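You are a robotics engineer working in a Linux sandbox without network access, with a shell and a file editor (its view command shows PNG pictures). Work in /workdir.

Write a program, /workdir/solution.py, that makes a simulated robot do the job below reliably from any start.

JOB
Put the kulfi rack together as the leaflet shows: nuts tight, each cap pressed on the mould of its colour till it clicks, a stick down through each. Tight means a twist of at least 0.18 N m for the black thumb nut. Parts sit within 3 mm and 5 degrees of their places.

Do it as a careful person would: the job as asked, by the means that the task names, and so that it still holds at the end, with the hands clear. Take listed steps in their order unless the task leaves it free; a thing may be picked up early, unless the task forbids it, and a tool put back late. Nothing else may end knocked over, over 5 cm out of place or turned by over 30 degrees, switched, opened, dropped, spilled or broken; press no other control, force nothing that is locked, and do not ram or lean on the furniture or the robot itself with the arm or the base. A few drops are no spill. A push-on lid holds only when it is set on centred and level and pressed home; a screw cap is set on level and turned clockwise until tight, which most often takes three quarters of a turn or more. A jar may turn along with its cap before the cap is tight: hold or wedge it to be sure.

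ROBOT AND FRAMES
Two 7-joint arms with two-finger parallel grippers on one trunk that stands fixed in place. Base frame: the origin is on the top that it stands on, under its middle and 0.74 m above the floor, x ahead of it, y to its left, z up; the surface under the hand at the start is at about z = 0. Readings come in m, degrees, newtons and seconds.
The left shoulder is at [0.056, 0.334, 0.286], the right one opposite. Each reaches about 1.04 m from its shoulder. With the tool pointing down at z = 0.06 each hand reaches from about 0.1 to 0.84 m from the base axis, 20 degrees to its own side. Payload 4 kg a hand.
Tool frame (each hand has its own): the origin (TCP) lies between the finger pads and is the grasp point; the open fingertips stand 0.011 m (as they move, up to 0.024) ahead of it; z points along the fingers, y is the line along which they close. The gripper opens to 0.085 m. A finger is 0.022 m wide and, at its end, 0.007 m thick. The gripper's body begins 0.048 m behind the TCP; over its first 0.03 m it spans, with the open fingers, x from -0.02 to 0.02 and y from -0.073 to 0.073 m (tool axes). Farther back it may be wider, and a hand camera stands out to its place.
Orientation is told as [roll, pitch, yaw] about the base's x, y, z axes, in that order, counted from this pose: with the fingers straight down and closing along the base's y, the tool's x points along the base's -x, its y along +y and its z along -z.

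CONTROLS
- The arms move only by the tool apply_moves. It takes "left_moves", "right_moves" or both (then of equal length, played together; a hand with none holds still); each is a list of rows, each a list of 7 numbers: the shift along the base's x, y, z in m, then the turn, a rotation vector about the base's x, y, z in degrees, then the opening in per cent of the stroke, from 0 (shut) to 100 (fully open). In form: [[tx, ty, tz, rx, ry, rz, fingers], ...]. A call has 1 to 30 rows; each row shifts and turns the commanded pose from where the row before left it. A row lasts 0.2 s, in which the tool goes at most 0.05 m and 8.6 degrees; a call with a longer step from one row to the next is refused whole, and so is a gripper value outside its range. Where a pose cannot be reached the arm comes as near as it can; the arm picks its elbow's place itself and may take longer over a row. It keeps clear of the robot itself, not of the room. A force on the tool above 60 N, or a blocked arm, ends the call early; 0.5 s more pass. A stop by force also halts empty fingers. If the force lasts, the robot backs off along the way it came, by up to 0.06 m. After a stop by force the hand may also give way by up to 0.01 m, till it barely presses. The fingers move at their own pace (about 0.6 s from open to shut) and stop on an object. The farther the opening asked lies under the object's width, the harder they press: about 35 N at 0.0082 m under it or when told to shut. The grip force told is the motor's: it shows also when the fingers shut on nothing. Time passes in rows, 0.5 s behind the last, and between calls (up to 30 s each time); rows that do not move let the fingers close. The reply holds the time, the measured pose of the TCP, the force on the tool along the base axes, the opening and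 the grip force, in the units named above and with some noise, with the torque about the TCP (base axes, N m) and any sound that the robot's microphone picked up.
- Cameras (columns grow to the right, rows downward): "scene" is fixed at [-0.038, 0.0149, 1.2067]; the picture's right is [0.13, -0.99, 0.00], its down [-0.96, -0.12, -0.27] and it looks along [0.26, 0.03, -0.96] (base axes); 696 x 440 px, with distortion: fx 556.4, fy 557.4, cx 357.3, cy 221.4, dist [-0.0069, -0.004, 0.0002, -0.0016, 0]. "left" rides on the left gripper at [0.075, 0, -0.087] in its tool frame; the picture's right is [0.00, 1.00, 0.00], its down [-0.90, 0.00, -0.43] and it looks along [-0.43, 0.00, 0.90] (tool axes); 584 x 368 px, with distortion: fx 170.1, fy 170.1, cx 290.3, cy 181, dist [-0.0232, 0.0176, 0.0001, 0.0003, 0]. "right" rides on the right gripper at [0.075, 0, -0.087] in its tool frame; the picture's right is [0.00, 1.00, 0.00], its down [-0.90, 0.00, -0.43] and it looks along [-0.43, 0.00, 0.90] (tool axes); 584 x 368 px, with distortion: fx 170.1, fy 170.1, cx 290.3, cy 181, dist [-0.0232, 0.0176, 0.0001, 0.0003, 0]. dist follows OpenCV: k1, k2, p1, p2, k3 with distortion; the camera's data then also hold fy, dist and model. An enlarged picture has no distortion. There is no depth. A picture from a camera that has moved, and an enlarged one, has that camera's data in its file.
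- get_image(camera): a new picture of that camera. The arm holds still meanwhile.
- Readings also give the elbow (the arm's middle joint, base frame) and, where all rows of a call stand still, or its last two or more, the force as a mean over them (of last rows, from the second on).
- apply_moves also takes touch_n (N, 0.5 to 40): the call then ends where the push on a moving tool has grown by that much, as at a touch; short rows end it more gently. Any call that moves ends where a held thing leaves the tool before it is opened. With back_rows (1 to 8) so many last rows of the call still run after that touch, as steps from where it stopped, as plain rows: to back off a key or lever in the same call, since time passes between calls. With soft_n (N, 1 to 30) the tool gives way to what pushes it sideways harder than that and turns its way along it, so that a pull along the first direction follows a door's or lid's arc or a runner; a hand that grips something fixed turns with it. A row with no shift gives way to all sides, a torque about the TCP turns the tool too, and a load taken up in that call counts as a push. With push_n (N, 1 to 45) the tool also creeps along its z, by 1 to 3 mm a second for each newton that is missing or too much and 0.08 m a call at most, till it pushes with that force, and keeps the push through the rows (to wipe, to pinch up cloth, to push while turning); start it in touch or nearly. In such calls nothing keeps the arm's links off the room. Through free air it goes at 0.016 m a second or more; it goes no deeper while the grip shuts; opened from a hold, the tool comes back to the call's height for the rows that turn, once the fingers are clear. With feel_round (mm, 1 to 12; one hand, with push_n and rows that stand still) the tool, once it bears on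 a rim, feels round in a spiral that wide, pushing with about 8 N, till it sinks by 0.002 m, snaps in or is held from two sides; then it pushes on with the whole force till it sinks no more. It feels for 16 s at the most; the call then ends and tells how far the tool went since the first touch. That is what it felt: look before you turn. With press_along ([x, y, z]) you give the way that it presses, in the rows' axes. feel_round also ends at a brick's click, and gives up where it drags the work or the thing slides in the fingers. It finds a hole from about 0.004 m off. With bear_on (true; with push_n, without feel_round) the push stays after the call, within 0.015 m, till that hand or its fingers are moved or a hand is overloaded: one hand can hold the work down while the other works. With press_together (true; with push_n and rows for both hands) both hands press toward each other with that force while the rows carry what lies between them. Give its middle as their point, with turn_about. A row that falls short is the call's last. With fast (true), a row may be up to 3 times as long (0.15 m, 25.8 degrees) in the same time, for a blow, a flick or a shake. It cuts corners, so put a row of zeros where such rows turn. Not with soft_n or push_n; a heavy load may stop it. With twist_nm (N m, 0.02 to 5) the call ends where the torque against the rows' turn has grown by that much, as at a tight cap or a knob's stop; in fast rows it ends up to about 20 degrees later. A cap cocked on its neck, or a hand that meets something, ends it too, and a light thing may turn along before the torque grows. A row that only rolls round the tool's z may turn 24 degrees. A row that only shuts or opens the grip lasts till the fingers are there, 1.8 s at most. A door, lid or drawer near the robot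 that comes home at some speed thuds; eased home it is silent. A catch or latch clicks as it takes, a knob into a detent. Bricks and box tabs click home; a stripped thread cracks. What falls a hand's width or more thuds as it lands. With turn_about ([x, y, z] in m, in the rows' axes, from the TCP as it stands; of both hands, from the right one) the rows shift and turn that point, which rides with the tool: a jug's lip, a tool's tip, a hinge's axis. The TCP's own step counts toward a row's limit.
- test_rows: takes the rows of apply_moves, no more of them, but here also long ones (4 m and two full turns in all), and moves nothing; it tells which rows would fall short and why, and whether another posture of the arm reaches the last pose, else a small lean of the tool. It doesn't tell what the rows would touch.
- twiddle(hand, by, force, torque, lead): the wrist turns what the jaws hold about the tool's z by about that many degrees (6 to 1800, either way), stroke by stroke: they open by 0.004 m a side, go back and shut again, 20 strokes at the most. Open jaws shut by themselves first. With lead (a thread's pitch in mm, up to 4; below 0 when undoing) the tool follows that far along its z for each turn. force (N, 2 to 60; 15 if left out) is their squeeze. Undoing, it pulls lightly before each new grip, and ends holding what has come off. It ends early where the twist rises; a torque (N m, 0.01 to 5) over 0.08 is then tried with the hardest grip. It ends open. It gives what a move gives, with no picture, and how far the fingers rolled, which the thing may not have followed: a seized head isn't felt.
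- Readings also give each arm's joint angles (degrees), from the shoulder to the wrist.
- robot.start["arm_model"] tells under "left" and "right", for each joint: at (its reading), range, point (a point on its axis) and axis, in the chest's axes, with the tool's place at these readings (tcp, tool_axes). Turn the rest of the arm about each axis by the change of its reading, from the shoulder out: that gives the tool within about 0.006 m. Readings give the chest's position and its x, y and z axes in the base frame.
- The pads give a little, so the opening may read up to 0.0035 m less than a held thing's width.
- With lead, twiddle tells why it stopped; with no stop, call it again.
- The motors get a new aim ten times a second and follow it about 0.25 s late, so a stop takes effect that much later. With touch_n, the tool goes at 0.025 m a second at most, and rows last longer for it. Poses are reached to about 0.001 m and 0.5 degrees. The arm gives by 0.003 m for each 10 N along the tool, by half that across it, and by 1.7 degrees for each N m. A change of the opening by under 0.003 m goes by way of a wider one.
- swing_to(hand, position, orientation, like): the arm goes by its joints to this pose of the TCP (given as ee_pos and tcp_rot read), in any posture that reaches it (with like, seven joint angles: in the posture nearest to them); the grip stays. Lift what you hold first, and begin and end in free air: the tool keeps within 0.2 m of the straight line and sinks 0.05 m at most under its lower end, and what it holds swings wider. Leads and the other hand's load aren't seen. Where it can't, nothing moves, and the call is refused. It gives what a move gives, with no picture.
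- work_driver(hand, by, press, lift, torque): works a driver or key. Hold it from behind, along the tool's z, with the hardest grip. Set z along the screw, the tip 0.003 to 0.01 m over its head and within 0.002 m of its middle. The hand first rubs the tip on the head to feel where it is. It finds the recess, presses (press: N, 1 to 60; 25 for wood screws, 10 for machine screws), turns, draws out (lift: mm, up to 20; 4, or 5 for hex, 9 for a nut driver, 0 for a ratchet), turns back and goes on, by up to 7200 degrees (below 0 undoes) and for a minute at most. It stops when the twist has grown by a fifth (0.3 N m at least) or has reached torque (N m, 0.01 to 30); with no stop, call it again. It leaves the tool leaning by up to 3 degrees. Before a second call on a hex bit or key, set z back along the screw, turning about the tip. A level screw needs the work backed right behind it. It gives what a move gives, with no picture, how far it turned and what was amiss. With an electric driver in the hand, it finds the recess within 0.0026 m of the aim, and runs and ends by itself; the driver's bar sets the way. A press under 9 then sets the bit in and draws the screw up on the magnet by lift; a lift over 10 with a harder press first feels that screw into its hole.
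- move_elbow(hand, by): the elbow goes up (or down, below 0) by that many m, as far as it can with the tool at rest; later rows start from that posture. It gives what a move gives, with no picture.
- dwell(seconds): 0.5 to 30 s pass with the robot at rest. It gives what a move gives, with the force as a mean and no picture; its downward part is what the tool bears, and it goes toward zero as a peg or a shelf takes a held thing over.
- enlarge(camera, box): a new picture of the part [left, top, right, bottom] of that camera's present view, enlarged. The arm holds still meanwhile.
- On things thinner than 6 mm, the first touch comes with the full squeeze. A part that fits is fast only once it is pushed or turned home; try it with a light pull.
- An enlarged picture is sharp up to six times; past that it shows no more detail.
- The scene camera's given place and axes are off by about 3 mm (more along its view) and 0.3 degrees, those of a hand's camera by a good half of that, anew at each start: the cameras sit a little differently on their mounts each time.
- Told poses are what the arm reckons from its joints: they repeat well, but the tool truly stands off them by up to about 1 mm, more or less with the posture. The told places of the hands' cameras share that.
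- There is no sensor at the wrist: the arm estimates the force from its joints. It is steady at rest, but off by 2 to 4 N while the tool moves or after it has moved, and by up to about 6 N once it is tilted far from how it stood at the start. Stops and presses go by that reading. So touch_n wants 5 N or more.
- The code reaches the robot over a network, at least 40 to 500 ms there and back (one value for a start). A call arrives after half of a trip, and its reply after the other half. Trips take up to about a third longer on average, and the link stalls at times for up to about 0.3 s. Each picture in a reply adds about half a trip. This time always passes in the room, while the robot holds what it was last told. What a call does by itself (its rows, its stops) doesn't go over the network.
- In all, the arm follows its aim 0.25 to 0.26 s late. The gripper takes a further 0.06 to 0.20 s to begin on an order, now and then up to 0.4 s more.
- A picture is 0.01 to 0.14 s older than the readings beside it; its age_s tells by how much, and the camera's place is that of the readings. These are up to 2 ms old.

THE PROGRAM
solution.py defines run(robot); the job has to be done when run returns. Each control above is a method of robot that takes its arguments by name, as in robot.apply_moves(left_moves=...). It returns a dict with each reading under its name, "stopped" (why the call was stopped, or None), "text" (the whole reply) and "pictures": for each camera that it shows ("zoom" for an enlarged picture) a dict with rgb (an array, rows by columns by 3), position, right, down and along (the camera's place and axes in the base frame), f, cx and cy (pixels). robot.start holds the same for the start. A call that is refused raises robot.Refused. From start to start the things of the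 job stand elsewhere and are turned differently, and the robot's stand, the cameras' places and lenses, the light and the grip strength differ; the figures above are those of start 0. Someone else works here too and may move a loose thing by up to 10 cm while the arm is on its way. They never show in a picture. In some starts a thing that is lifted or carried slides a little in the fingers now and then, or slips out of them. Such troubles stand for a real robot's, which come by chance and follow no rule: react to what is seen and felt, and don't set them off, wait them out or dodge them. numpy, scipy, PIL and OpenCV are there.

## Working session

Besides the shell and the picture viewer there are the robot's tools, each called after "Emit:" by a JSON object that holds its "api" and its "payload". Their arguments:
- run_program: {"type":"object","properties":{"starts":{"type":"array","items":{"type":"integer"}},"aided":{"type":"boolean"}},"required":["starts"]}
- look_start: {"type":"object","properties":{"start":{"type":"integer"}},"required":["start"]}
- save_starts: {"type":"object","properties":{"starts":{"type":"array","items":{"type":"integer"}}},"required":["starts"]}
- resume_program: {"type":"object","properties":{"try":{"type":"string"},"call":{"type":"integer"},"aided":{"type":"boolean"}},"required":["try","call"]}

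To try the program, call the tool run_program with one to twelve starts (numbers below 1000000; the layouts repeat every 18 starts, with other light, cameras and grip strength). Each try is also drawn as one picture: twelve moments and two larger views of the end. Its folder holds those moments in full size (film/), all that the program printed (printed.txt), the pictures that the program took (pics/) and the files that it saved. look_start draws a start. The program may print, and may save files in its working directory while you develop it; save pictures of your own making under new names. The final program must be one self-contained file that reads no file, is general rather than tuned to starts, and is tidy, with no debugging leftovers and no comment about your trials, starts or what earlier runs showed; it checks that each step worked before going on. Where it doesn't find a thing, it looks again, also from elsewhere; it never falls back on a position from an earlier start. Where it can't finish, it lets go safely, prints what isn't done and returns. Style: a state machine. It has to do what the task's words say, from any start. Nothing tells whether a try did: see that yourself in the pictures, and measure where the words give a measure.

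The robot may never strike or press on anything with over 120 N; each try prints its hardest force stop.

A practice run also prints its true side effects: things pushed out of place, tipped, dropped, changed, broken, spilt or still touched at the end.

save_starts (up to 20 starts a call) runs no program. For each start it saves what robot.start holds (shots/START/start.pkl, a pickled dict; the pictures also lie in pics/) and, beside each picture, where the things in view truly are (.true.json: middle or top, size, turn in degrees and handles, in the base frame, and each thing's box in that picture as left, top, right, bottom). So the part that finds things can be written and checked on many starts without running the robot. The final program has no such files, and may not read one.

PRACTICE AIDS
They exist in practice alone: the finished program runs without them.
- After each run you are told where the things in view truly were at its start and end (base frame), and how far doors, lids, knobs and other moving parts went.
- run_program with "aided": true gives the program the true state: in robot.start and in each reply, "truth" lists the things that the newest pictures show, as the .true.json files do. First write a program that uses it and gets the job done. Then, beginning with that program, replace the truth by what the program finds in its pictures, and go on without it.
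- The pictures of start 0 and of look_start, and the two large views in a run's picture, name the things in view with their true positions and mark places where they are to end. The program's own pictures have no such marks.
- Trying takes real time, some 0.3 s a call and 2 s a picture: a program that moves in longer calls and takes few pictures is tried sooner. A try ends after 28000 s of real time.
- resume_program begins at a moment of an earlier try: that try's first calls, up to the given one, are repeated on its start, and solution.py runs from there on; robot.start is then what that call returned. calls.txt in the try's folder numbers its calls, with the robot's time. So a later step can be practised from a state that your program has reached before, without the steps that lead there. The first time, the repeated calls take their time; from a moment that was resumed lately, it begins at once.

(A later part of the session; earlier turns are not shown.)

```bash
cd /workdir && cat src/70_job.py
```

```text
# ----------------------------------------------------------------------------------------------- the job

MOST_TRIES, MOST_SURVEYS, MOST_SETBACKS = 10, 4, 80  # the first two hold for each seat
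FIRM, LIGHT = 8 * MM, 3.5 * MM  # how far under a part's width the fingers are told to close
PITCH, THREAD = 1 * MM, 6 * MM  # of the studs: a nut starts this far above its place
TIGHT = 0.23                    # N m
# Where a hand looks over its side of the table: x, y and yaw as for the left one. The second round is from elsewhere.
STATIONS = ([(0.3, y, 90) for y in (0.58, 0.39, 0.2, 0.01)],
            [(0.1, 0.62, 270), (0.33, 0.66, 270), (0.33, 0.42, 270), (0.33, 0.18, 270), (0.18, 0.1, 200)])


class Step(Enum):
    PREPARE = auto()
    SURVEY = auto()
    CHOOSE = auto()
    REACH = auto()
    GRASP = auto()
    CARRY = auto()
    AIM = auto()
    INSERT = auto()
    SCREW = auto()
    TIGHTEN = auto()
    PRESS = auto()
    SET_DOWN = auto()
    RELEASE = auto()
    VERIFY = auto()
    RECOVER = auto()
    REDIRECT = auto()
    FINISH = auto()
    DONE = auto()


FASTENINGS = {NUT: Step.SCREW, CAP: Step.PRESS}


@dataclass
class Effort:
    """What has been done about the seat that is being filled."""
    tries: int = 0
    surveys: int = 0
    presses: int = 0
    turned: float = 0  # how far a nut has been run down
    shunned: list = field(default_factory=list)  # the arms and tool poses of the moves that went wrong


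class Job:
    """A state machine: each step is a method that does its part, checks it, and names the next step."""

    def __init__(self, robot):
        self.link = Link(robot)
        self.arms = {side: Arm(self.link, side) for side in SIDES}
        self.table = Table()
        self.effort = Effort()
        self.move = None
        self.laden = False

    def run(self):
        step, setbacks = Step.PREPARE, 0
        while step is not Step.DONE:
            try:
                step = getattr(self, step.name.lower())()
            except Setback as setback:
                print(f"{step.name.lower()}: {setback}")
                setbacks += 1
                step = Step.RECOVER if setbacks < MOST_SETBACKS else Step.FINISH

    @property
    def seat(self):
        """The first empty seat in the leaflet's order."""
        return next((seat for seat in self.table.seats if not seat.part), None)

    @property
    def arm(self):
        return self.arms[self.move.side]

    @property
    def target(self):
        """The tool pose that has the held part where it is to go."""
        return self.hand_for(self.move.spot or self.table.goal(self.seat), self.move.place)

    @property
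    def clicked(self):
        return self.seat.shape is CAP and any(sound in self.link.heard for sound in ("snap", "click"))

    # ------------------------------------------------------------------------------------------ moving

    def hand_for(self, pose, like):
        return hand_pose(self.move.part.shape, pose, self.move.grip, like)

    def space(self, arm):
        if self.laden and arm is self.arm:
            part = self.move.part
            return Space(self.table, arm.side, self.move.hold.width, [part], (part.shape, self.move.grip))
        return Space(self.table, arm.side, arm.opening)

    def finger_room(self):
        """The room that the hand has with its fingers open round the part."""
        return Space(self.table, self.move.side, self.move.hold.width + OPEN_BY, [self.move.part])

    def travel(self, arm, goal):
        legs = self.space(arm).route(arm.pose, goal)
        if legs is None and not self.laden:
            self.park(arm)
            legs = self.space(arm).route(arm.pose, goal)
        if legs is None:
            raise Setback(f"the {arm.side} arm has no clear way")
        arm.follow(legs)

    def rise(self, arm):
        """Lifts the hand straight up, out from among the things."""
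        arm.go(self.space(arm).above(arm.pose))

    def park(self, arm):
        rest = rest_pose(arm.side)
        if rows_needed(arm.pose, rest) > 1 and not arm.tangled:
            with suppress(Setback):
                arm.follow(self.space(arm).route(arm.pose, rest) or [])
        if rows_needed(arm.pose, rest) > 1 or arm.tangled or arm.elbow_offset > 0.05:
            arm.withdraw()

    def check_grip(self):
        if not self.arm.holding:
            raise Setback(f"the {self.seat.name} is not in the fingers")

    def lower_into(self, target):
        """Comes down to a pose, feeling round for the opening if the part stops short, and tells whether it went in."""
        arm, seat = self.arm, self.seat
        start = target.shifted(Z * (seat.entry + 3 * MM))
        if arm.pose.p[2] < start.p[2]:
            arm.go(arm.pose.at_height(start.p[2]))
        arm.settle(start, 0.35 * MM if seat.shape in (GUIDE, NUT) else 0.6 * MM)
        self.check_grip()
        home = target.p[2] + THREAD * (seat.shape is NUT)
        allowed = max(2.5 * MM, seat.entry / 5, 5 * MM * (seat.shape is CAP))
        if seat.entry > 0.02:
            arm.lower(home + 6 * MM, 4.5 * MM)
        for spiral in (0,) if seat.shape is STICK else (0, 0, 3):
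            if spiral:
                arm.play([arm.row()] * 2, push_n=8, feel_round=spiral, press_along=[0, 0, -1])
            arm.lower(home - 2.5 * MM, 1.5 * MM)
            if self.clicked or arm.pose.p[2] - home < allowed:
                return True
        return False

    def stroke_arc(self):
        return max(SHORTEST_ARC, self.finger_room().free_arc(self.move.place))

    def stroke_made(self):
        """How far the hand has turned clockwise from where a stroke begins."""
        return wrap(self.move.place.yaw - self.arm.pose.yaw - LONGEST_ARC / 2) + LONGEST_ARC / 2

    def turn_back(self):
        """Lets go of the nut and turns back to where a stroke begins."""
        arm = self.arm
        arm.play(arm.rows_opening(self.move.hold.width + 10 * MM) + arm.rows_screwing(-self.stroke_made()))

    def grip_nut(self, squeeze):
        """Takes the nut anew for a stroke, square and centred."""
        arm, move = self.arm, self.move
        self.turn_back()
        move.grip = grip_on(move.hold, move.lean)
        arm.play(arm.rows_along([[self.hand_for(move.part.pose, arm.pose)]]) + arm.rows_opening(move.hold.width - squeeze))
        self.check_grip()

    # ----------------------------------------------------------------------------------------- looking

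    def view_of(self, thing):
        return self.arm.view(thing.pose(thing.shape.skin))

    def sight(self, thing, views, name, start=None):
        if not self.table.track(thing, views, start or thing.pose):
            raise Setback(f"the {name} is not where it was expected")

    def sight_part(self):
        """Looks closely at the part to be taken, and brings the grasp up to date."""
        table, move, part = self.table, self.move, self.move.part
        self.sight(part, [self.view_of(part)], self.seat.name)
        if part.shape is STICK and table.hole_at(part.pose):
            # A stick leans a little in its hole. It is taken right over its foot, which is the end that has to be known.
            tray = table.trays[1]
            table.track(tray, [self.view_of(tray)], tray.pose)
            part.pose = table.hole_at(part.pose) or part.pose
        move.pick = off_the_floor(self.hand_for(part.pose, move.pick), move.hold.width, table.floor(part.pose.p))

    def sight_load(self, *also):
        """Measures how the part lies in the fingers, in a view that takes in these points too."""
        self.check_grip()
        move, part, tool = self.move, self.move.part, self.arm.pose
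        pivot, start = tool @ Pose(Z * (fingertip(move.hold.width) - 5 * MM)), tool @ move.grip
        view = self.arm.view(np.vstack([start(part.shape.corners), start(ring(28, 0)), *also]))
        if part.shape is STICK:
            match = fit(part, start, [view], (0.5, 2.5, 0.5), (0.3, 0.3, 0.3), frame=pivot)
            if abs(self.table.rack.pose.local(start.p)[1]) > 0.05:
                match.pose = swung_stick(view, match.pose, pivot)
        else:
            match = likelier(fit(part, start, [view], (4, 2.5, 1), (0.5, 30 * part.shape.radius, 0.5), frame=pivot),
                             fit(part, start, [view], (12, 2.5, 14), (1, 25, 1), frame=pivot))
        if match.support > SEEN:
            move.grip = tool.inverse @ match.pose
        part.pose = tool @ move.grip
        return view

    def sight_seat(self):
        """Looks at the held part and at the rack."""
        seat, rack = self.seat, self.table.rack
        close = self.sight_load(self.table.goal(seat).shifted(Z * seat.entry)(np.vstack([ring(28, 0), ring(28, -20)])))
        self.sight(rack, [close, self.view_of(rack)], "rack")
        if seat.on:
            self.sight(seat.on.part, [close], seat.on.name, self.table.goal(seat.on))

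    # ------------------------------------------------------------------------------------------- steps

    def prepare(self):
        """Brings both hands to their resting places, and trues their cameras."""
        for arm in sorted(self.arms.values(), key=lambda arm: -abs(arm.pose.p[1])):
            arm.withdraw()
            arm.true_camera()
        return Step.SURVEY

    def survey(self):
        """Looks over the whole table with both hands."""
        if self.effort.surveys == MOST_SURVEYS:
            return Step.FINISH
        stations = STATIONS[self.effort.surveys % 2]
        self.effort.surveys += 1
        views = []
        for arm in sorted(self.arms.values(), key=lambda arm: abs(arm.pose.p[1])):
            arm.opening = STROKE
            for x, y, yaw in stations:
                station = Pose([x, y * SIDES[arm.side], 0.25], hand_axes(yaw * SIDES[arm.side]))
                legs = self.space(arm).route(arm.pose, station)
                if legs is not None:
                    arm.follow(legs)
                    arm.true_camera()
                    views.append(arm.view())
            self.park(arm)
        self.table.review(views)
        return Step.CHOOSE

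    def choose(self):
        """Plans the move of a part to the next seat."""
        if not self.seat or self.effort.tries >= MOST_TRIES:
            return Step.FINISH
        if not self.table.rack.found:
            return Step.SURVEY
        goal = self.table.goal(self.seat)
        for part in sorted(self.table.loose_for(self.seat), key=lambda part: norm(part.pose.p - goal.p)):
            move = Planner(self.table, part, self.effort.shunned).move_to(goal)
            if move:
                self.move = move
                self.effort.tries += 1
                return Step.REACH
        return Step.SURVEY

    def reach(self):
        """Brings the open fingers down round the part, looking twice on the way."""
        move, arm = self.move, self.arm
        for other in self.arms.values():
            if other is not arm or other.tangled:
                self.park(other)
        arm.opening = move.hold.width + OPEN_BY
        self.travel(arm, self.space(arm).above(move.pick))
        if self.table.review([arm.view()], near=move.pick.p):
            return Step.CHOOSE
        self.sight_part()
        arm.go(move.pick.shifted(Z * (move.hold.bite + 15 * MM)))
        self.sight_part()
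        arm.settle(move.pick.shifted(Z * (move.hold.bite + 5 * MM)), MM)
        if not any(arm.lower(move.pick.p[2], step) < 3 * MM for step in (4 * MM, 2 * MM)):
            raise Setback(f"the fingers met something over the {self.seat.name}")
        arm.settle(move.pick, 0.6 * MM)
        if move.part.shape is STICK and move.part.pose.tilt > 60:
            arm.lower(move.pick.p[2] - 4 * MM, MM)  # a lying stick can only be taken with the fingertips on the floor
        return Step.GRASP

    def grasp(self):
        """Closes the fingers and lifts the part, unless it is on its seat already and only wants fastening."""
        move, arm, seat = self.move, self.arm, self.seat
        arm.set_fingers(move.hold.width - FIRM)
        if not arm.holding or abs(arm.reading("width") - move.hold.width) > 3 * MM:
            raise Setback(f"the fingers have missed the {seat.name}")
        move.grip = arm.pose.inverse @ self.hand_for(move.part.pose, move.pick) @ move.grip
        move.grip.p[1] = 0
        off_seat = move.part.pose.p - self.table.goal(seat).p
        if seat.shape in FASTENINGS and norm(off_seat[:2]) < 4 * MM and off_seat[2] < seat.entry - 2 * MM:
            return FASTENINGS[seat.shape]
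        self.laden, self.effort.turned = True, 0
        arm.play(arm.rows_along([[arm.pose.shifted(Z * 12 * MM)], [self.space(arm).above(move.pick)]]))
        return Step.CARRY

    def carry(self):
        """Brings the part over the place where it is to go."""
        self.check_grip()
        self.travel(self.arm, self.space(self.arm).above(self.target, self.seat.entry))
        self.check_grip()
        return Step.SET_DOWN if self.move.spot else Step.AIM

    def aim(self):
        """Measures the part and its seat with the same camera, from near by."""
        arm, seat = self.arm, self.seat
        if seat.shape in (GUIDE, STICK):
            # The guide hides the base, and a stick's tip shows badly over a cap, so the hand steps aside to look.
            space = self.space(arm)
            asides = [arm.pose.shifted(self.table.rack.pose.R @ Y * by) for by in (-0.09, 0.09, -0.06, 0.06)]
            asides.sort(key=lambda pose: -space.gap(pose))
            self.travel(arm, next((pose for pose in asides if space.route(arm.pose, pose)), arm.pose))
        self.sight_seat()
        if self.finger_room().cost(self.target, seat.shape is NUT) == np.inf:
            raise Setback(f"the hand has no room to put in the {seat.name}")
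        if seat.shape in (GUIDE, STICK):
            self.travel(arm, self.space(arm).above(self.target, seat.entry))
        if seat.shape is GUIDE:
            self.sight_load()
        else:
            arm.go(self.target.shifted(Z * (seat.entry + 18 * MM)))
            self.sight_seat()
        return Step.INSERT

    def insert(self):
        """Lowers the part into its seat. A stick that misses is tried to either side, the ways it can swing in the grip."""
        self.link.heard = ""
        asides = (0, 4, -4, 8, -8) if self.seat.shape is STICK else (0,)
        if not any(self.lower_into(self.target.shifted(np.cross(self.target.R @ Y, Z) * by * MM)) for by in asides):
            raise Setback(f"the {self.seat.name} does not go down into its seat")
        return FASTENINGS.get(self.seat.shape, Step.RELEASE)

    def screw(self):
        """Starts the nut on its thread and runs it down in a light grip, which slips once the nut is home."""
        arm, effort, nut = self.arm, self.effort, self.move.part
        nut.pose, self.laden = Pose((arm.pose @ self.move.grip).p), False
        arc, home = self.stroke_arc(), self.table.goal(self.seat).p[2]
        if not effort.turned:
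            count = int(np.clip(arc - self.stroke_made(), 8, 120) / 8)
            arm.play([arm.row((0, 0, 0, 0, 0, -8))] * count, push_n=5, turn_about=(nut.pose.p - arm.pose.p).tolist())
            effort.turned = 8 * count
        while effort.turned < 1.1 * 360 * THREAD / PITCH:
            nut.pose = nut.pose.at_height(max(home, nut.pose.p[2] - PITCH * arc / 360))
            self.grip_nut(LIGHT)
            arm.play(arm.rows_screwing(arc), twist_nm=2 * TIGHT)
            effort.turned += max(30, self.stroke_made())
        return Step.TIGHTEN

    def tighten(self):
        """Turns the nut on in a firm grip, and a little past the twist, until that is felt twice running."""
        arm, felt = self.arm, 0
        for _ in range(16):
            self.grip_nut(FIRM)
            felt = felt + 1 if arm.play(arm.rows_screwing(SHORTEST_ARC, 8), twist_nm=TIGHT) else 0
            if felt:
                arm.play(arm.rows_screwing(12, 4.5), twist_nm=2 * TIGHT)
            if felt == 2:
                self.turn_back()
                return Step.RELEASE
        self.effort.turned = 0
        raise Setback(f"the {self.seat.name} does not come tight")

    def press(self):
        """Presses the cap on, harder each time, until it clicks."""
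        self.effort.presses += 1
        self.laden = False
        for force in (12, 20, 30):
            self.arm.play([self.arm.row()] * 3, push_n=force, press_along=[0, 0, -1])
            if self.clicked:
                break
        return Step.RELEASE

    def set_down(self):
        """Stands the part on a free spot of the table."""
        self.sight_load()
        self.arm.go(self.target.shifted(Z * 15 * MM))
        if not any(self.arm.lower(self.target.p[2] - MM, step) < 5 * MM for step in (2 * MM, MM)):
            raise Setback("the spot on the table is not free")
        return Step.RELEASE

    def release(self):
        """Opens the fingers and lifts them clear."""
        arm, move = self.arm, self.move
        move.part.pose, self.laden = arm.pose @ move.grip, False
        arm.set_fingers(move.hold.width + OPEN_BY)
        self.rise(arm)
        return Step.CHOOSE if move.spot else Step.VERIFY

    def verify(self):
        """Checks that the part sits in its place: a cap by its click, and all else by looking."""
        table, seat, part = self.table, self.seat, self.move.part
        if not self.clicked:
            views = [self.arm.view(table.goal(seat)(part.shape.corners))]
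            if seat.shape is not GUIDE:
                self.sight(table.rack, views + [self.view_of(table.rack)], "rack")
            self.sight(part, views, seat.name, table.goal(seat))
            if not sits(part, table.goal(seat)):
                self.effort.turned = 0
                raise Setback(f"the {seat.name} does not sit in its place")
            # A cap that sits right down after three hard presses has clicked unheard.
            if seat.shape is CAP and self.effort.presses < 3:
                raise Setback(f"the {seat.name} has not clicked")
        table.fill(seat, part)
        self.effort, self.link.heard = Effort(), ""
        return Step.CHOOSE

    def recover(self):
        """Lifts the hand clear and looks round."""
        if not (self.move and self.seat):
            return Step.SURVEY
        arm, move = self.arm, self.move
        self.effort.shunned += [(arm.side, move.pick), (arm.side, move.place)]
        if self.clicked:
            return Step.RELEASE
        if self.laden:
            move.part.pose = arm.pose @ move.grip
            self.laden = move.part.found = arm.holding
        if not self.laden:
            arm.set_fingers(max(move.hold.width, arm.reading("width") * arm.holding) + OPEN_BY)
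        with suppress(Setback):
            self.rise(arm)
        if self.laden:
            self.sight_load()
        self.table.review([arm.view()], near=arm.pose.p, held=move.part if self.laden else None)
        return Step.REDIRECT if self.laden else Step.CHOOSE

    def redirect(self):
        """Plans anew for a part that is still held. One that can stand is put down now and then, to be taken afresh."""
        effort = self.effort
        effort.tries += 1
        again = self.table.rack.found and effort.tries < MOST_TRIES and (effort.tries % 3 or self.seat.shape is STICK)
        planner = Planner(self.table, self.move.part, effort.shunned)
        move = planner.redirect(self.move, self.table.goal(self.seat) if again else None)
        if move:
            self.move = move
            return Step.CARRY
        self.put_down_here()
        return Step.SURVEY

    def put_down_here(self):
        """Lowers the held part until it rests on whatever is under it, and lets go."""
        self.arm.lower(0, 3 * MM)
        self.release()

    def finish(self):
        """Puts down what is still held, takes the hands away and tells what is left undone."""
        with suppress(Setback):
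            if self.laden:
                self.put_down_here()
        for arm in self.arms.values():
            with suppress(Setback):
                self.park(arm)
        undone = [seat.name for seat in self.table.seats if not seat.part]
        print("Not done: " + ", ".join(undone) if undone else "The kulfi rack is put together.")
        return Step.DONE


def run(robot):
    Job(robot).run()
```

```bash
cd /workdir; cat dev/build.sh dev/devmain.py dev/r.py dev/ed.py dev/l.sh dev/v.py dev/p1.py; ls dev; ls
```

```text
#!/bin/bash
# dev/build.sh            -> final program
# dev/build.sh dev [hook] -> with the logging wrapper and an optional hook file
cd /workdir
if [ -z "$1" ]; then cat src/*.py > solution.py; else shift; cat src/*.py dev/devmain.py "$@" > solution.py; fi
python -m py_compile solution.py && wc -l solution.py


# ======================================================================================= DEV WRAPPER
import pickle, time, traceback, base64, zlib, io
np.set_printoptions(precision=1, suppress=True, linewidth=200)
NM = {v: k for k, v in list(globals().items()) if isinstance(v, Shape)}
_LOG = None
def log(*a):
    global _LOG
    if _LOG is None: _LOG = open('log.txt', 'w')
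    print(*a, file=_LOG, flush=True)
_print = print
def fp(p): return f"{np.round(p.p*1000,1)} yaw {p.yaw:.1f} tilt {p.tilt:.1f}"
class _P(pickle.Pickler):
    def persistent_id(s, o):
        if isinstance(o, Shape): return NM[o]
        if isinstance(o, type) and globals().get(o.__name__) is o: return o.__name__
class _U(pickle.Unpickler):
    def persistent_load(s, n): return globals()[n]
def dump_state(job):
    f = io.BytesIO(); d = {k: v for k, v in job.__dict__.items() if k not in ('link', 'arms')}
    _P(f).dump((d, {s: {k: v for k, v in a.__dict__.items() if k not in ('link', 'lens')} for s, a in job.arms.items()})); return zlib.compress(f.getvalue())
def load_state(job, b):
    d, arms = _U(io.BytesIO(zlib.decompress(b))).load(); job.__dict__.update(d)
    for s in arms: job.arms[s].__dict__.update(arms[s])
class Rec:
    def __init__(s, robot):
        s.r = robot; s.start = robot.start; s.Refused = robot.Refused; s.n = 0; s.f = open('rec.pkl', 'wb'); s.truth = None; s.t = 0
        s.put('start', {}, robot.start)
    def put(s, name, kw, r):
        r = dict(r); r['pictures'] = {c: {k: v for k, v in p.items() if k != 'rgb'} for c, p in r.get('pictures', {}).items()}
        pickle.dump((s.n, name, kw, r), s.f); s.f.flush()
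    def __getattr__(s, name):
        def f(**kw):
            s.n += 1
            try: r = getattr(s.r, name)(**kw)
            except s.Refused as e:
                s.put(name, kw, {'refused': str(e)}); raise
            s.put(name, kw, r); s.t = r.get('t', s.t)
            if r.get('truth'): s.truth = r['truth']
            g = {k: v for k, v in kw.items() if not k.endswith('_moves')}
            if name not in ('enlarge', 'get_image') and (r.get('stopped') or r.get('heard') or g):
                h = kw.get('hand') or ('left' if 'left_moves' in kw else 'right')
                log(f"    #{s.n} {name} {g if name=='apply_moves' else ''} -> {fp(tool_pose(r,h))} F {r[h+'_contact_force']} w {r[h+'_width']} g {r[h+'_gripper_force']} q3 {r[h+'_joint angles'][2]} heard {r.get('heard')} stop {(r.get('stopped') or '')[:150]}")
            return r
        return f
REC = None
def vs_truth(thing, pose):
    if not (REC and REC.truth): return ''
    T = REC.truth['things'] if isinstance(REC.truth, dict) else REC.truth
    m = pose(thing.shape.middle); t = min(T, key=lambda t: norm(m - t['centre']))
    return f"| {t['name']} err {np.round((m - t['centre'])*1000,1)} tilt {t.get('tilt')}" if norm(m - t['centre']) < .03 else '| no truth near'
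def _wrap(cls, name, after):
    old = getattr(cls, name)
    def f(self, *a, **k):
        t0 = time.process_time(); r = old(self, *a, **k); after(self, r, time.process_time() - t0, *a, **k); return r
    setattr(cls, name, f)
_fit = fit; _quiet = [0]
def fit(thing, start, views, shift, swing, others=(), frame=None):
    m = _fit(thing, start, views, shift, swing, others, frame)
    if not _quiet[0]: log(f"      #{REC.n if REC else 0} fit {NM.get(thing.shape,'pads')} {thing.look} {shift} s {m.support:.2f} n {m.shown} d {np.round((m.pose(thing.shape.middle)-start(thing.shape.middle))*1000,1)} {fp(m.pose)} {vs_truth(thing, m.pose)}")
    return m
_review = Table.review
def review(self, views, *a, **k):
    before = {t: (t.found, t.pose) for t in self.things}; _quiet[0] += 1; t0 = time.process_time()
    try: r = _review(self, views, *a, **k)
    finally: _quiet[0] -= 1
    for t in self.things:
        if before[t] != (t.found, t.pose) or not t.found:
            _quiet[0] += 1; s = follow_up(t, t.pose, views, self.others(t)).support if t.found else 0; _quiet[0] -= 1
            log('    review', NM[t.shape], t.look, f"{fp(t.pose)} s {s:.2f}" if t.found else 'MISSING')
    log(f'    review took {time.process_time()-t0:.1f}')
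    return r
Table.review = review
_wrap(Planner, 'move_to', lambda s, m, dt, *a: log(f"    plan {dt:.1f}s", m and f"{m.side} cost {m.cost:.1f} w {m.hold.width} pick {fp(m.pick)} place {fp(m.place)} spot {m.spot and fp(m.spot)}"))
def _step(name):
    old = getattr(Job, name)
    def f(self):
        log(f"[{REC.t:.0f}s #{REC.n}] {name.upper()} {self.seat.name if self.seat else ''}")
        pickle.dump((REC.n, 'STATE', name, dump_state(self)), REC.f)
        if HOOK:
            r = HOOK(self, name)
            if r: return r
        try: return old(self)
        except Setback as e:
            log('  !! SETBACK', e, {s: a.reading('joint angles').tolist() for s, a in self.arms.items()}); _print(f'[{REC.t:.0f}s #{REC.n}]', end=' '); raise
    setattr(Job, name, f)
for _s in Step:
    if _s is not Step.DONE: _step(_s.name.lower())
HOOK = None; RESUME = None
def run(robot):
    global REC
    REC = Rec(robot)
    try:
        if RESUME:
            REC.start = dict(REC.start, pictures={s: dict(f=170.1, cx=290.3, cy=181., rgb=np.zeros((368, 584, 3))) for s in SIDES})
            job = Job(REC); load_state(job, base64.b64decode(RESUME[1])); job.prepare = lambda: Step[RESUME[0].upper()]
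        else: job = Job(REC)
        job.run()
    except Exception:
        log(traceback.format_exc()); _print(traceback.format_exc()[-900:])
    _print('t', REC.t, 'calls', REC.n, 'cpu', round(time.process_time()))
# helpers for recorded runs
exec(open('/workdir/dev/v.py').read())
import io,zlib,json,os,base64
NM={v:k for k,v in list(globals().items()) if isinstance(v,Shape)}
def fp(p): return f"{np.round(p.p*1000,1)} yaw {p.yaw:.1f} tilt {p.tilt:.1f}"
class _U(pickle.Unpickler):
    def persistent_load(s,n): return globals()[n]
class Run:
    def __init__(s,d):
        s.d=glob.glob(f'/workdir/runs/*{d}')[-1]; s.calls={}; s.states=[]; f=open(s.d+'/rec.pkl','rb'); s.pic={}
        pics=sorted(glob.glob(s.d+'/pics/*_zoom.png'),key=lambda p:int(os.path.basename(p).split('_')[0]))
        while True:
            try: n,name,kw,r=pickle.load(f)
            except Exception: break
            if name=='STATE': s.states.append((n,kw,r)); continue
            s.calls[n]=(name,kw,r)
            if name=='enlarge' and 'refused' not in r and len(s.pic)<len(pics): s.pic[n]=pics[len(s.pic)]
    def readings(s,n):
        while 'left_ee_pos' not in s.calls[n][2]: n-=1
        return s.calls[n][2]
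    def state(s,n):
        k,name,b=[x for x in s.states if x[0]<=n][-1]; d,arms=_U(io.BytesIO(zlib.decompress(b))).load(); d['arms']=arms; d['step']=name; d['n']=k; return d
    def picture(s,n): return dict(s.calls[n][2]['pictures']['zoom'],rgb=cv2.imread(s.pic[n])[...,::-1])
    def side(s,n):
        kw=s.calls[n][1]; return kw.get('camera') or kw.get('hand') or ('left' if 'left_moves' in kw else 'right')
    def tool(s,n): return tool_pose(s.readings(n),s.side(n))
    def view(s,n,off=None):
        h=s.side(n); off=s.state(max(n,12))['arms'][h]['eye_offset'] if off is None else off
        return View(s.picture(n),h,Pose(s.tool(n).R@off),robot_solids(s.readings(n),h))
    def truth(s,n):
        T=s.calls[n][2].get('truth') or []; return T['things'] if isinstance(T,dict) else T
    def show(s,a,b):
        for n in range(a,b+1):
            name,kw,r=s.calls[n]; h=s.side(n)
            if name=='enlarge': print(n,'enlarge'); continue
            if 'refused' in r: print(n,name,r); continue
            rows=np.array(kw.get(h+'_moves',[[0]*7]))
            print(n,h[0],len(rows),(rows[:,:3].sum(0)*1e3).round(1),rows[:,3:6].sum(0).round(),round(rows[-1,6]),'->',fp(tool_pose(r,h)),np.round(r[h+'_joint angles']).astype(int),'F',r[h+'_contact_force'],r[h+'_width'],[l[:260] for l in r['text'].split('\n') if not l.startswith(('left','right','chest','t:'))] or '')
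def sub(f,a,b,n=1):
    f='/workdir/'+(f if '/' in f else [p for p in __import__('glob').glob('src/'+f+'*',root_dir='/workdir')][0])
    s=open(f).read(); assert s.count(a)>=1,(f,a); assert n==0 or s.count(a)==n,(f,a,s.count(a)); open(f,'w').write(s.replace(a,b))
def between(f,a,b,new):
    f='/workdir/'+(f if '/' in f else [p for p in __import__('glob').glob('src/'+f+'*',root_dir='/workdir')][0])
    s=open(f).read(); i=s.index(a); j=s.index(b,i+1) if b else len(s); open(f,'w').write(s[:i]+new+s[j:])
#!/bin/bash
# dev/l.sh run from to : compact log between call numbers
awk -v a=$2 -v b=$3 '{ if (match($0,/#[0-9]+/)) n=substr($0,RSTART+1,RLENGTH-1)+0; if (n>=a && n<=b) print }' runs/*$1/log.txt | grep -v "review took 0" | sed -e 's/  */ /g' -e 's/bamboo//g; s/kulfi rack base//; s/stopped in row.*asked.*/STOP/; s/stopped in row.*as was.*/STOP/; s/apply_moves//; s/heard None//; s/black thumb//; s/kulfi//' | cut -c1-${4:-190}
import glob,pickle,time,sys
for f in sorted(glob.glob('/workdir/src/*.py')): exec(compile(open(f).read(),f,'exec'))
np.set_printoptions(precision=4,suppress=True,linewidth=200)
def load(f,off=None,cover=True):
    p=pickle.load(open(f,'rb')); st=p['state']
    cam=min(SIDES,key=lambda s:norm(tool_pose(st,s)(EYE.p)-p['position']))
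    if p['position'][2]>.8: cam='scene'
    corr=Pose() if cam=='scene' or off is None else Pose(tool_pose(st,cam).R@off[cam])
    v=View(p,cam,corr,robot_solids(st,cam) if cover else ()); v.p=p; v.cam=cam; return v
def draw(view,items,scale=1,others=()):
    im=cv2.resize(np.uint8(view.rgb*255*(0.6+0.4*view.clear[...,None])+(1-view.clear[...,None])*[0,0,50]),None,fx=scale,fy=scale,interpolation=cv2.INTER_CUBIC)
    for t,pose in items:
        for v,pts,out in visible_edges(t,pose,[view],[o for o in others if o is not t]):
            for u in (v.project(pts)+.5)*scale-.5: cv2.circle(im,tuple(int(round(x)) for x in u),0,(255,0,0) if t.look not in('pink','orange') else (0,255,255),-1)
    return im
def save(ims,n=3,f='/workdir/dev/g.png'):
    h=max(i.shape[0] for i in ims); w=max(i.shape[1] for i in ims); W=np.zeros((h*((len(ims)+n-1)//n),w*min(n,len(ims)),3),np.uint8)
    for k,i in enumerate(ims): W[k//n*h:k//n*h+i.shape[0],k%n*w:k%n*w+i.shape[1]]=i
    cv2.imwrite(f,W[...,::-1])
def offsets(d):
    off={}
    for h in SIDES:
        ps=[pickle.load(open(f'/workdir/runs/{d}/f_{h}100_{s}.pkl','rb')) for s in(-1,1)]
        off[h]=-fit(Thing(pads(ps[0]['state'][h+'_width']),'dark'),Pose(),[View(p,h,tool_pose(p['state'],h).inverse) for p in ps],(6,6,6),(0,0,0)).pose.p
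    return off
def ortho(v,frame,z,hx,hy,res=.5,tick=20):
    xs=np.arange(-hx,hx,res); ys=np.arange(hy,-hy,-res); G=np.stack([*np.meshgrid(xs,ys),np.full((len(ys),len(xs)),z)],-1)*MM
    im=np.uint8(v.read(v.rgb,v.project(frame(G)))**.8*255).copy()
    for x in range(-hx//tick*tick,hx,tick):
        cv2.putText(im,str(x),(int((x+hx)/res),10),0,.33,(255,255,0))
        for y in range(-hy//tick*tick,hy,tick): cv2.drawMarker(im,(int((x+hx)/res),int((hy-y)/res)),(255,0,0),cv2.MARKER_CROSS,5)
    for y in range(-hy//tick*tick,hy,tick): cv2.putText(im,str(y),(0,int((hy-y)/res)),0,.33,(255,255,0))
    return im
# offline planning on true layouts
exec(open('/workdir/dev/v.py').read())
import json
NM={v:k for k,v in globals().items() if isinstance(v,Shape)}
def truth(k):
    T={}
    for kk in (k,k+18):
      for f in glob.glob(f'/workdir/shots/{kk}/pics/*.true.json'):
        j=json.load(open(f)); j=j['things'] if isinstance(j,dict) else j
        for t in j:
            if kk==k or not any(t['name']==n and norm(np.subtract(c,t['centre']))<(.035 if 'stick' in n else .1 if 'nut' in n else 9) for n,c in T): T[t['name'],tuple(t['centre'])]=t
    return list(T.values())
def table_of(k):
    tb=Table()
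    for t in truth(k):
        n=t['name']; sh=BASE if 'base' in n else GUIDE if 'guide' in n else NUT if 'nut' in n else STICK if 'stick' in n else CAP if 'cap' in n else MOULD if 'mould' in n else None
        th=[x for x in tb.things if x.shape is sh and not x.found and (sh not in(CAP,MOULD) or x.look in n)]
        if th: tb.note(th[0],flat(*t['centre'][:2],t['foot_top_z'][0],t['yaw'] if sh.period else 0))
    g=tb.groups[1][1]
    if g.found:
        p=g.pose if abs(wrap(g.pose.yaw+90))<90 else g.pose@flat(0,0,yaw=180)
        tb.note(tb.trays[1],(p@Pose([0,.064,0])).at_height(0))
        for s,h in zip(tb.groups[-2],STICK_HOLES): tb.note(s,tb.trays[1].pose@h)
    r=tb.rack.pose.p
    tb.note(tb.groups[0][0],flat(max(.53,r[0]+.2),r[1]-.03,0,-90))
    return tb
if __name__=='__main__':
  for k in map(int,sys.argv[1:]):
    tb=table_of(k); out=[]; t0=time.time()
    for seat in tb.seats:
        goal=tb.goal(seat)
        parts=sorted([p for p in tb.loose_for(seat) if p.found],key=lambda p:norm(p.pose.p-goal.p))
        if not parts: out.append('?'); continue
        part=parts[0]; s=NM[seat.shape][0]+':'
        for _ in range(2):
            m=Planner(tb,part,[]).move_to(goal)
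            if not m: s+=f'NONE{part.pose.p[:2]}->{goal.p[:2]}'; break
            sp=Space(tb,m.side,m.hold.width+OPEN_BY)
            s+=f"{m.side[0]}{180-m.pick.tilt:.0f}/{m.cost:.0f}"+('' if sp.route(rest_pose(m.side),sp.above(m.pick)) is not None else 'NOWAY')
            if seat.shape is NUT and not m.spot: s+=f"a{Space(tb,m.side,m.hold.width+OPEN_BY,[part]).free_arc(m.place)}"
            if not m.spot: break
            part.pose=m.spot; s+='>'
        out.append(s); tb.fill(seat,part)
    print(k,f'{time.time()-t0:.0f}s',' '.join(out),flush=True)
ba.py
ba1.py
build.sh
collect.py
devmain.py
ed.py
fin.py
g.png
g2.png
grid.py
h_probe.py
h_twist.py
kin0.py
l.sh
lib0.py
m0.png
m1.png
m2.png
mont.py
p1.py
q.pkl
r.py
room.py
shelf.py
t1.py
t2.py
t3.py
t4.py
t5.py
t6.py
t7.py
v.py
__pycache__
dev
pics
runs
shots
solution.py
src
start0
```

```bash
cd /workdir && grep -n "SETBACK" runs/029_start11/log.txt | head -20 | cut -c1-150; ls runs | tail -30; du -sh runs; df -h /workdir | tail -1; cat dev/h_twist.py | head -40
```

```text
424:  !! SETBACK the stick for the green cap is not in the fingers {'left': [-49.4, 14.1, 20.4, 102.2, -5.3, 64.7, 5.9], 'right': [31.0, 12.4, -31.7, 
443:  !! SETBACK the rack is not where it was expected {'left': [38.9, 38.8, -3.7, 86.2, -43.4, 88.9, 133.7], 'right': [-37.3, 15.2, 36.0, 102.4, -9.8
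504:  !! SETBACK the stick for the green cap is not where it was expected {'left': [-63.4, 13.8, 2.5, 101.6, -0.4, 64.7, 0.7], 'right': [15.9, 15.3, -
590:  !! SETBACK the left arm was stopped: stopped in row 12 (left hand): the arm was blocked (forearm on something outside); the commanded pose is no
597:  !! SETBACK the left arm was stopped: stopped in row 2 (left hand): the arm was blocked (forearm on something outside); the commanded pose is now
604:  !! SETBACK the left arm was stopped: stopped in row 2 (left hand): the arm was blocked (forearm on something outside); the commanded pose is now
611:  !! SETBACK the left arm was stopped: stopped in row 2 (left hand): the arm was blocked; the commanded pose is now the measured one {'left': [-28
618:  !! SETBACK the left arm was stopped: stopped in row 2 (left hand): the arm was blocked (forearm on something outside); the commanded pose is now
625:  !! SETBACK the left arm was stopped: stopped in row 3 (left hand): the arm was blocked (forearm on something outside); the commanded pose is now
632:  !! SETBACK the left arm was stopped: stopped in row 2 (left hand): the arm was blocked (upper arm on something outside); the commanded pose is n
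640:  !! SETBACK the left arm was stopped: stopped in row 1 (left hand): the arm was blocked (upper arm on something outside); the commanded pose is n
648:  !! SETBACK the left arm was stopped: stopped in row 1 (left hand): the arm was blocked (upper arm on something outside); the commanded pose is n
656:  !! SETBACK the left arm was stopped: stopped in row 1 (left hand): the arm was blocked (upper arm on something outside); the commanded pose is n
664:  !! SETBACK the left arm was stopped: stopped in row 1 (left hand): the arm was blocked (upper arm on something outside); the commanded pose is n
672:  !! SETBACK the left arm was stopped: stopped in row 1 (left hand): the arm was blocked (upper arm on something outside); the commanded pose is n
680:  !! SETBACK the left arm was stopped: stopped in row 1 (left hand): the arm was blocked (upper arm on something outside); the commanded pose is n
688:  !! SETBACK the left arm was stopped: stopped in row 1 (left hand): the arm was blocked (upper arm on something outside); the commanded pose is n
696:  !! SETBACK the left arm was stopped: stopped in row 1 (left hand): the arm was blocked (upper arm on something outside); the commanded pose is n
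704:  !! SETBACK the left arm was stopped: stopped in row 1 (left hand): the arm was blocked (upper arm on something outside); the commanded pose is n
712:  !! SETBACK the left arm was stopped: stopped in row 1 (left hand): the arm was blocked (upper arm on something outside); the commanded pose is n
018_start14
018_start8
019_start8
020_start8
021_start8
022_start8
023_start1
023_start10
023_start13
023_start2
023_start3
023_start7
024_start4
025_start4
026_start6
027_start11
028_start0
028_start11
028_start15
028_start16
028_start4
028_start5
028_start6
028_start9
029_start1
029_start11
029_start12
029_start17
029_start4
029_start6
1.4G	runs
/dev/vda        252G  2.9G   79G   4% /
def run(robot):
    global REC
    REC = Rec(robot); REC.start = dict(REC.start, pictures={s: dict(f=170.1, cx=290.3, cy=181., rgb=np.zeros((368, 584, 3))) for s in SIDES})
    job = Job(REC); a = job.arms['right']; L = job.link
    def nut():
        T = L.call('get_image', camera='right')['truth']; T = T['things'] if isinstance(T, dict) else T
        return [(t['centre'], t['yaw'], t.get('tilt')) for t in T if 'nut' in t['name'] and t['centre'][2] > .05]
    a.opening = .0175
    print(nut(), a.pose.p)
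    z0 = a.pose.p[2]
    for k in range(6):
        a.play([a.row([0,0,0,0,0,-7.5])] * 4, push_n=5, turn_about=[0.0005, 0, -.02])
        z = a.pose.p[2]; n0 = nut()
        a.play([a.row([0,0,.002,0,0,0])] * 2)
        print(30 * (k + 1), round(z, 4), n0, round(a.pose.p[2], 4), nut(), a.reading('contact_force'), L.heard)
        a.lower(z0 - .001, .0015)
```

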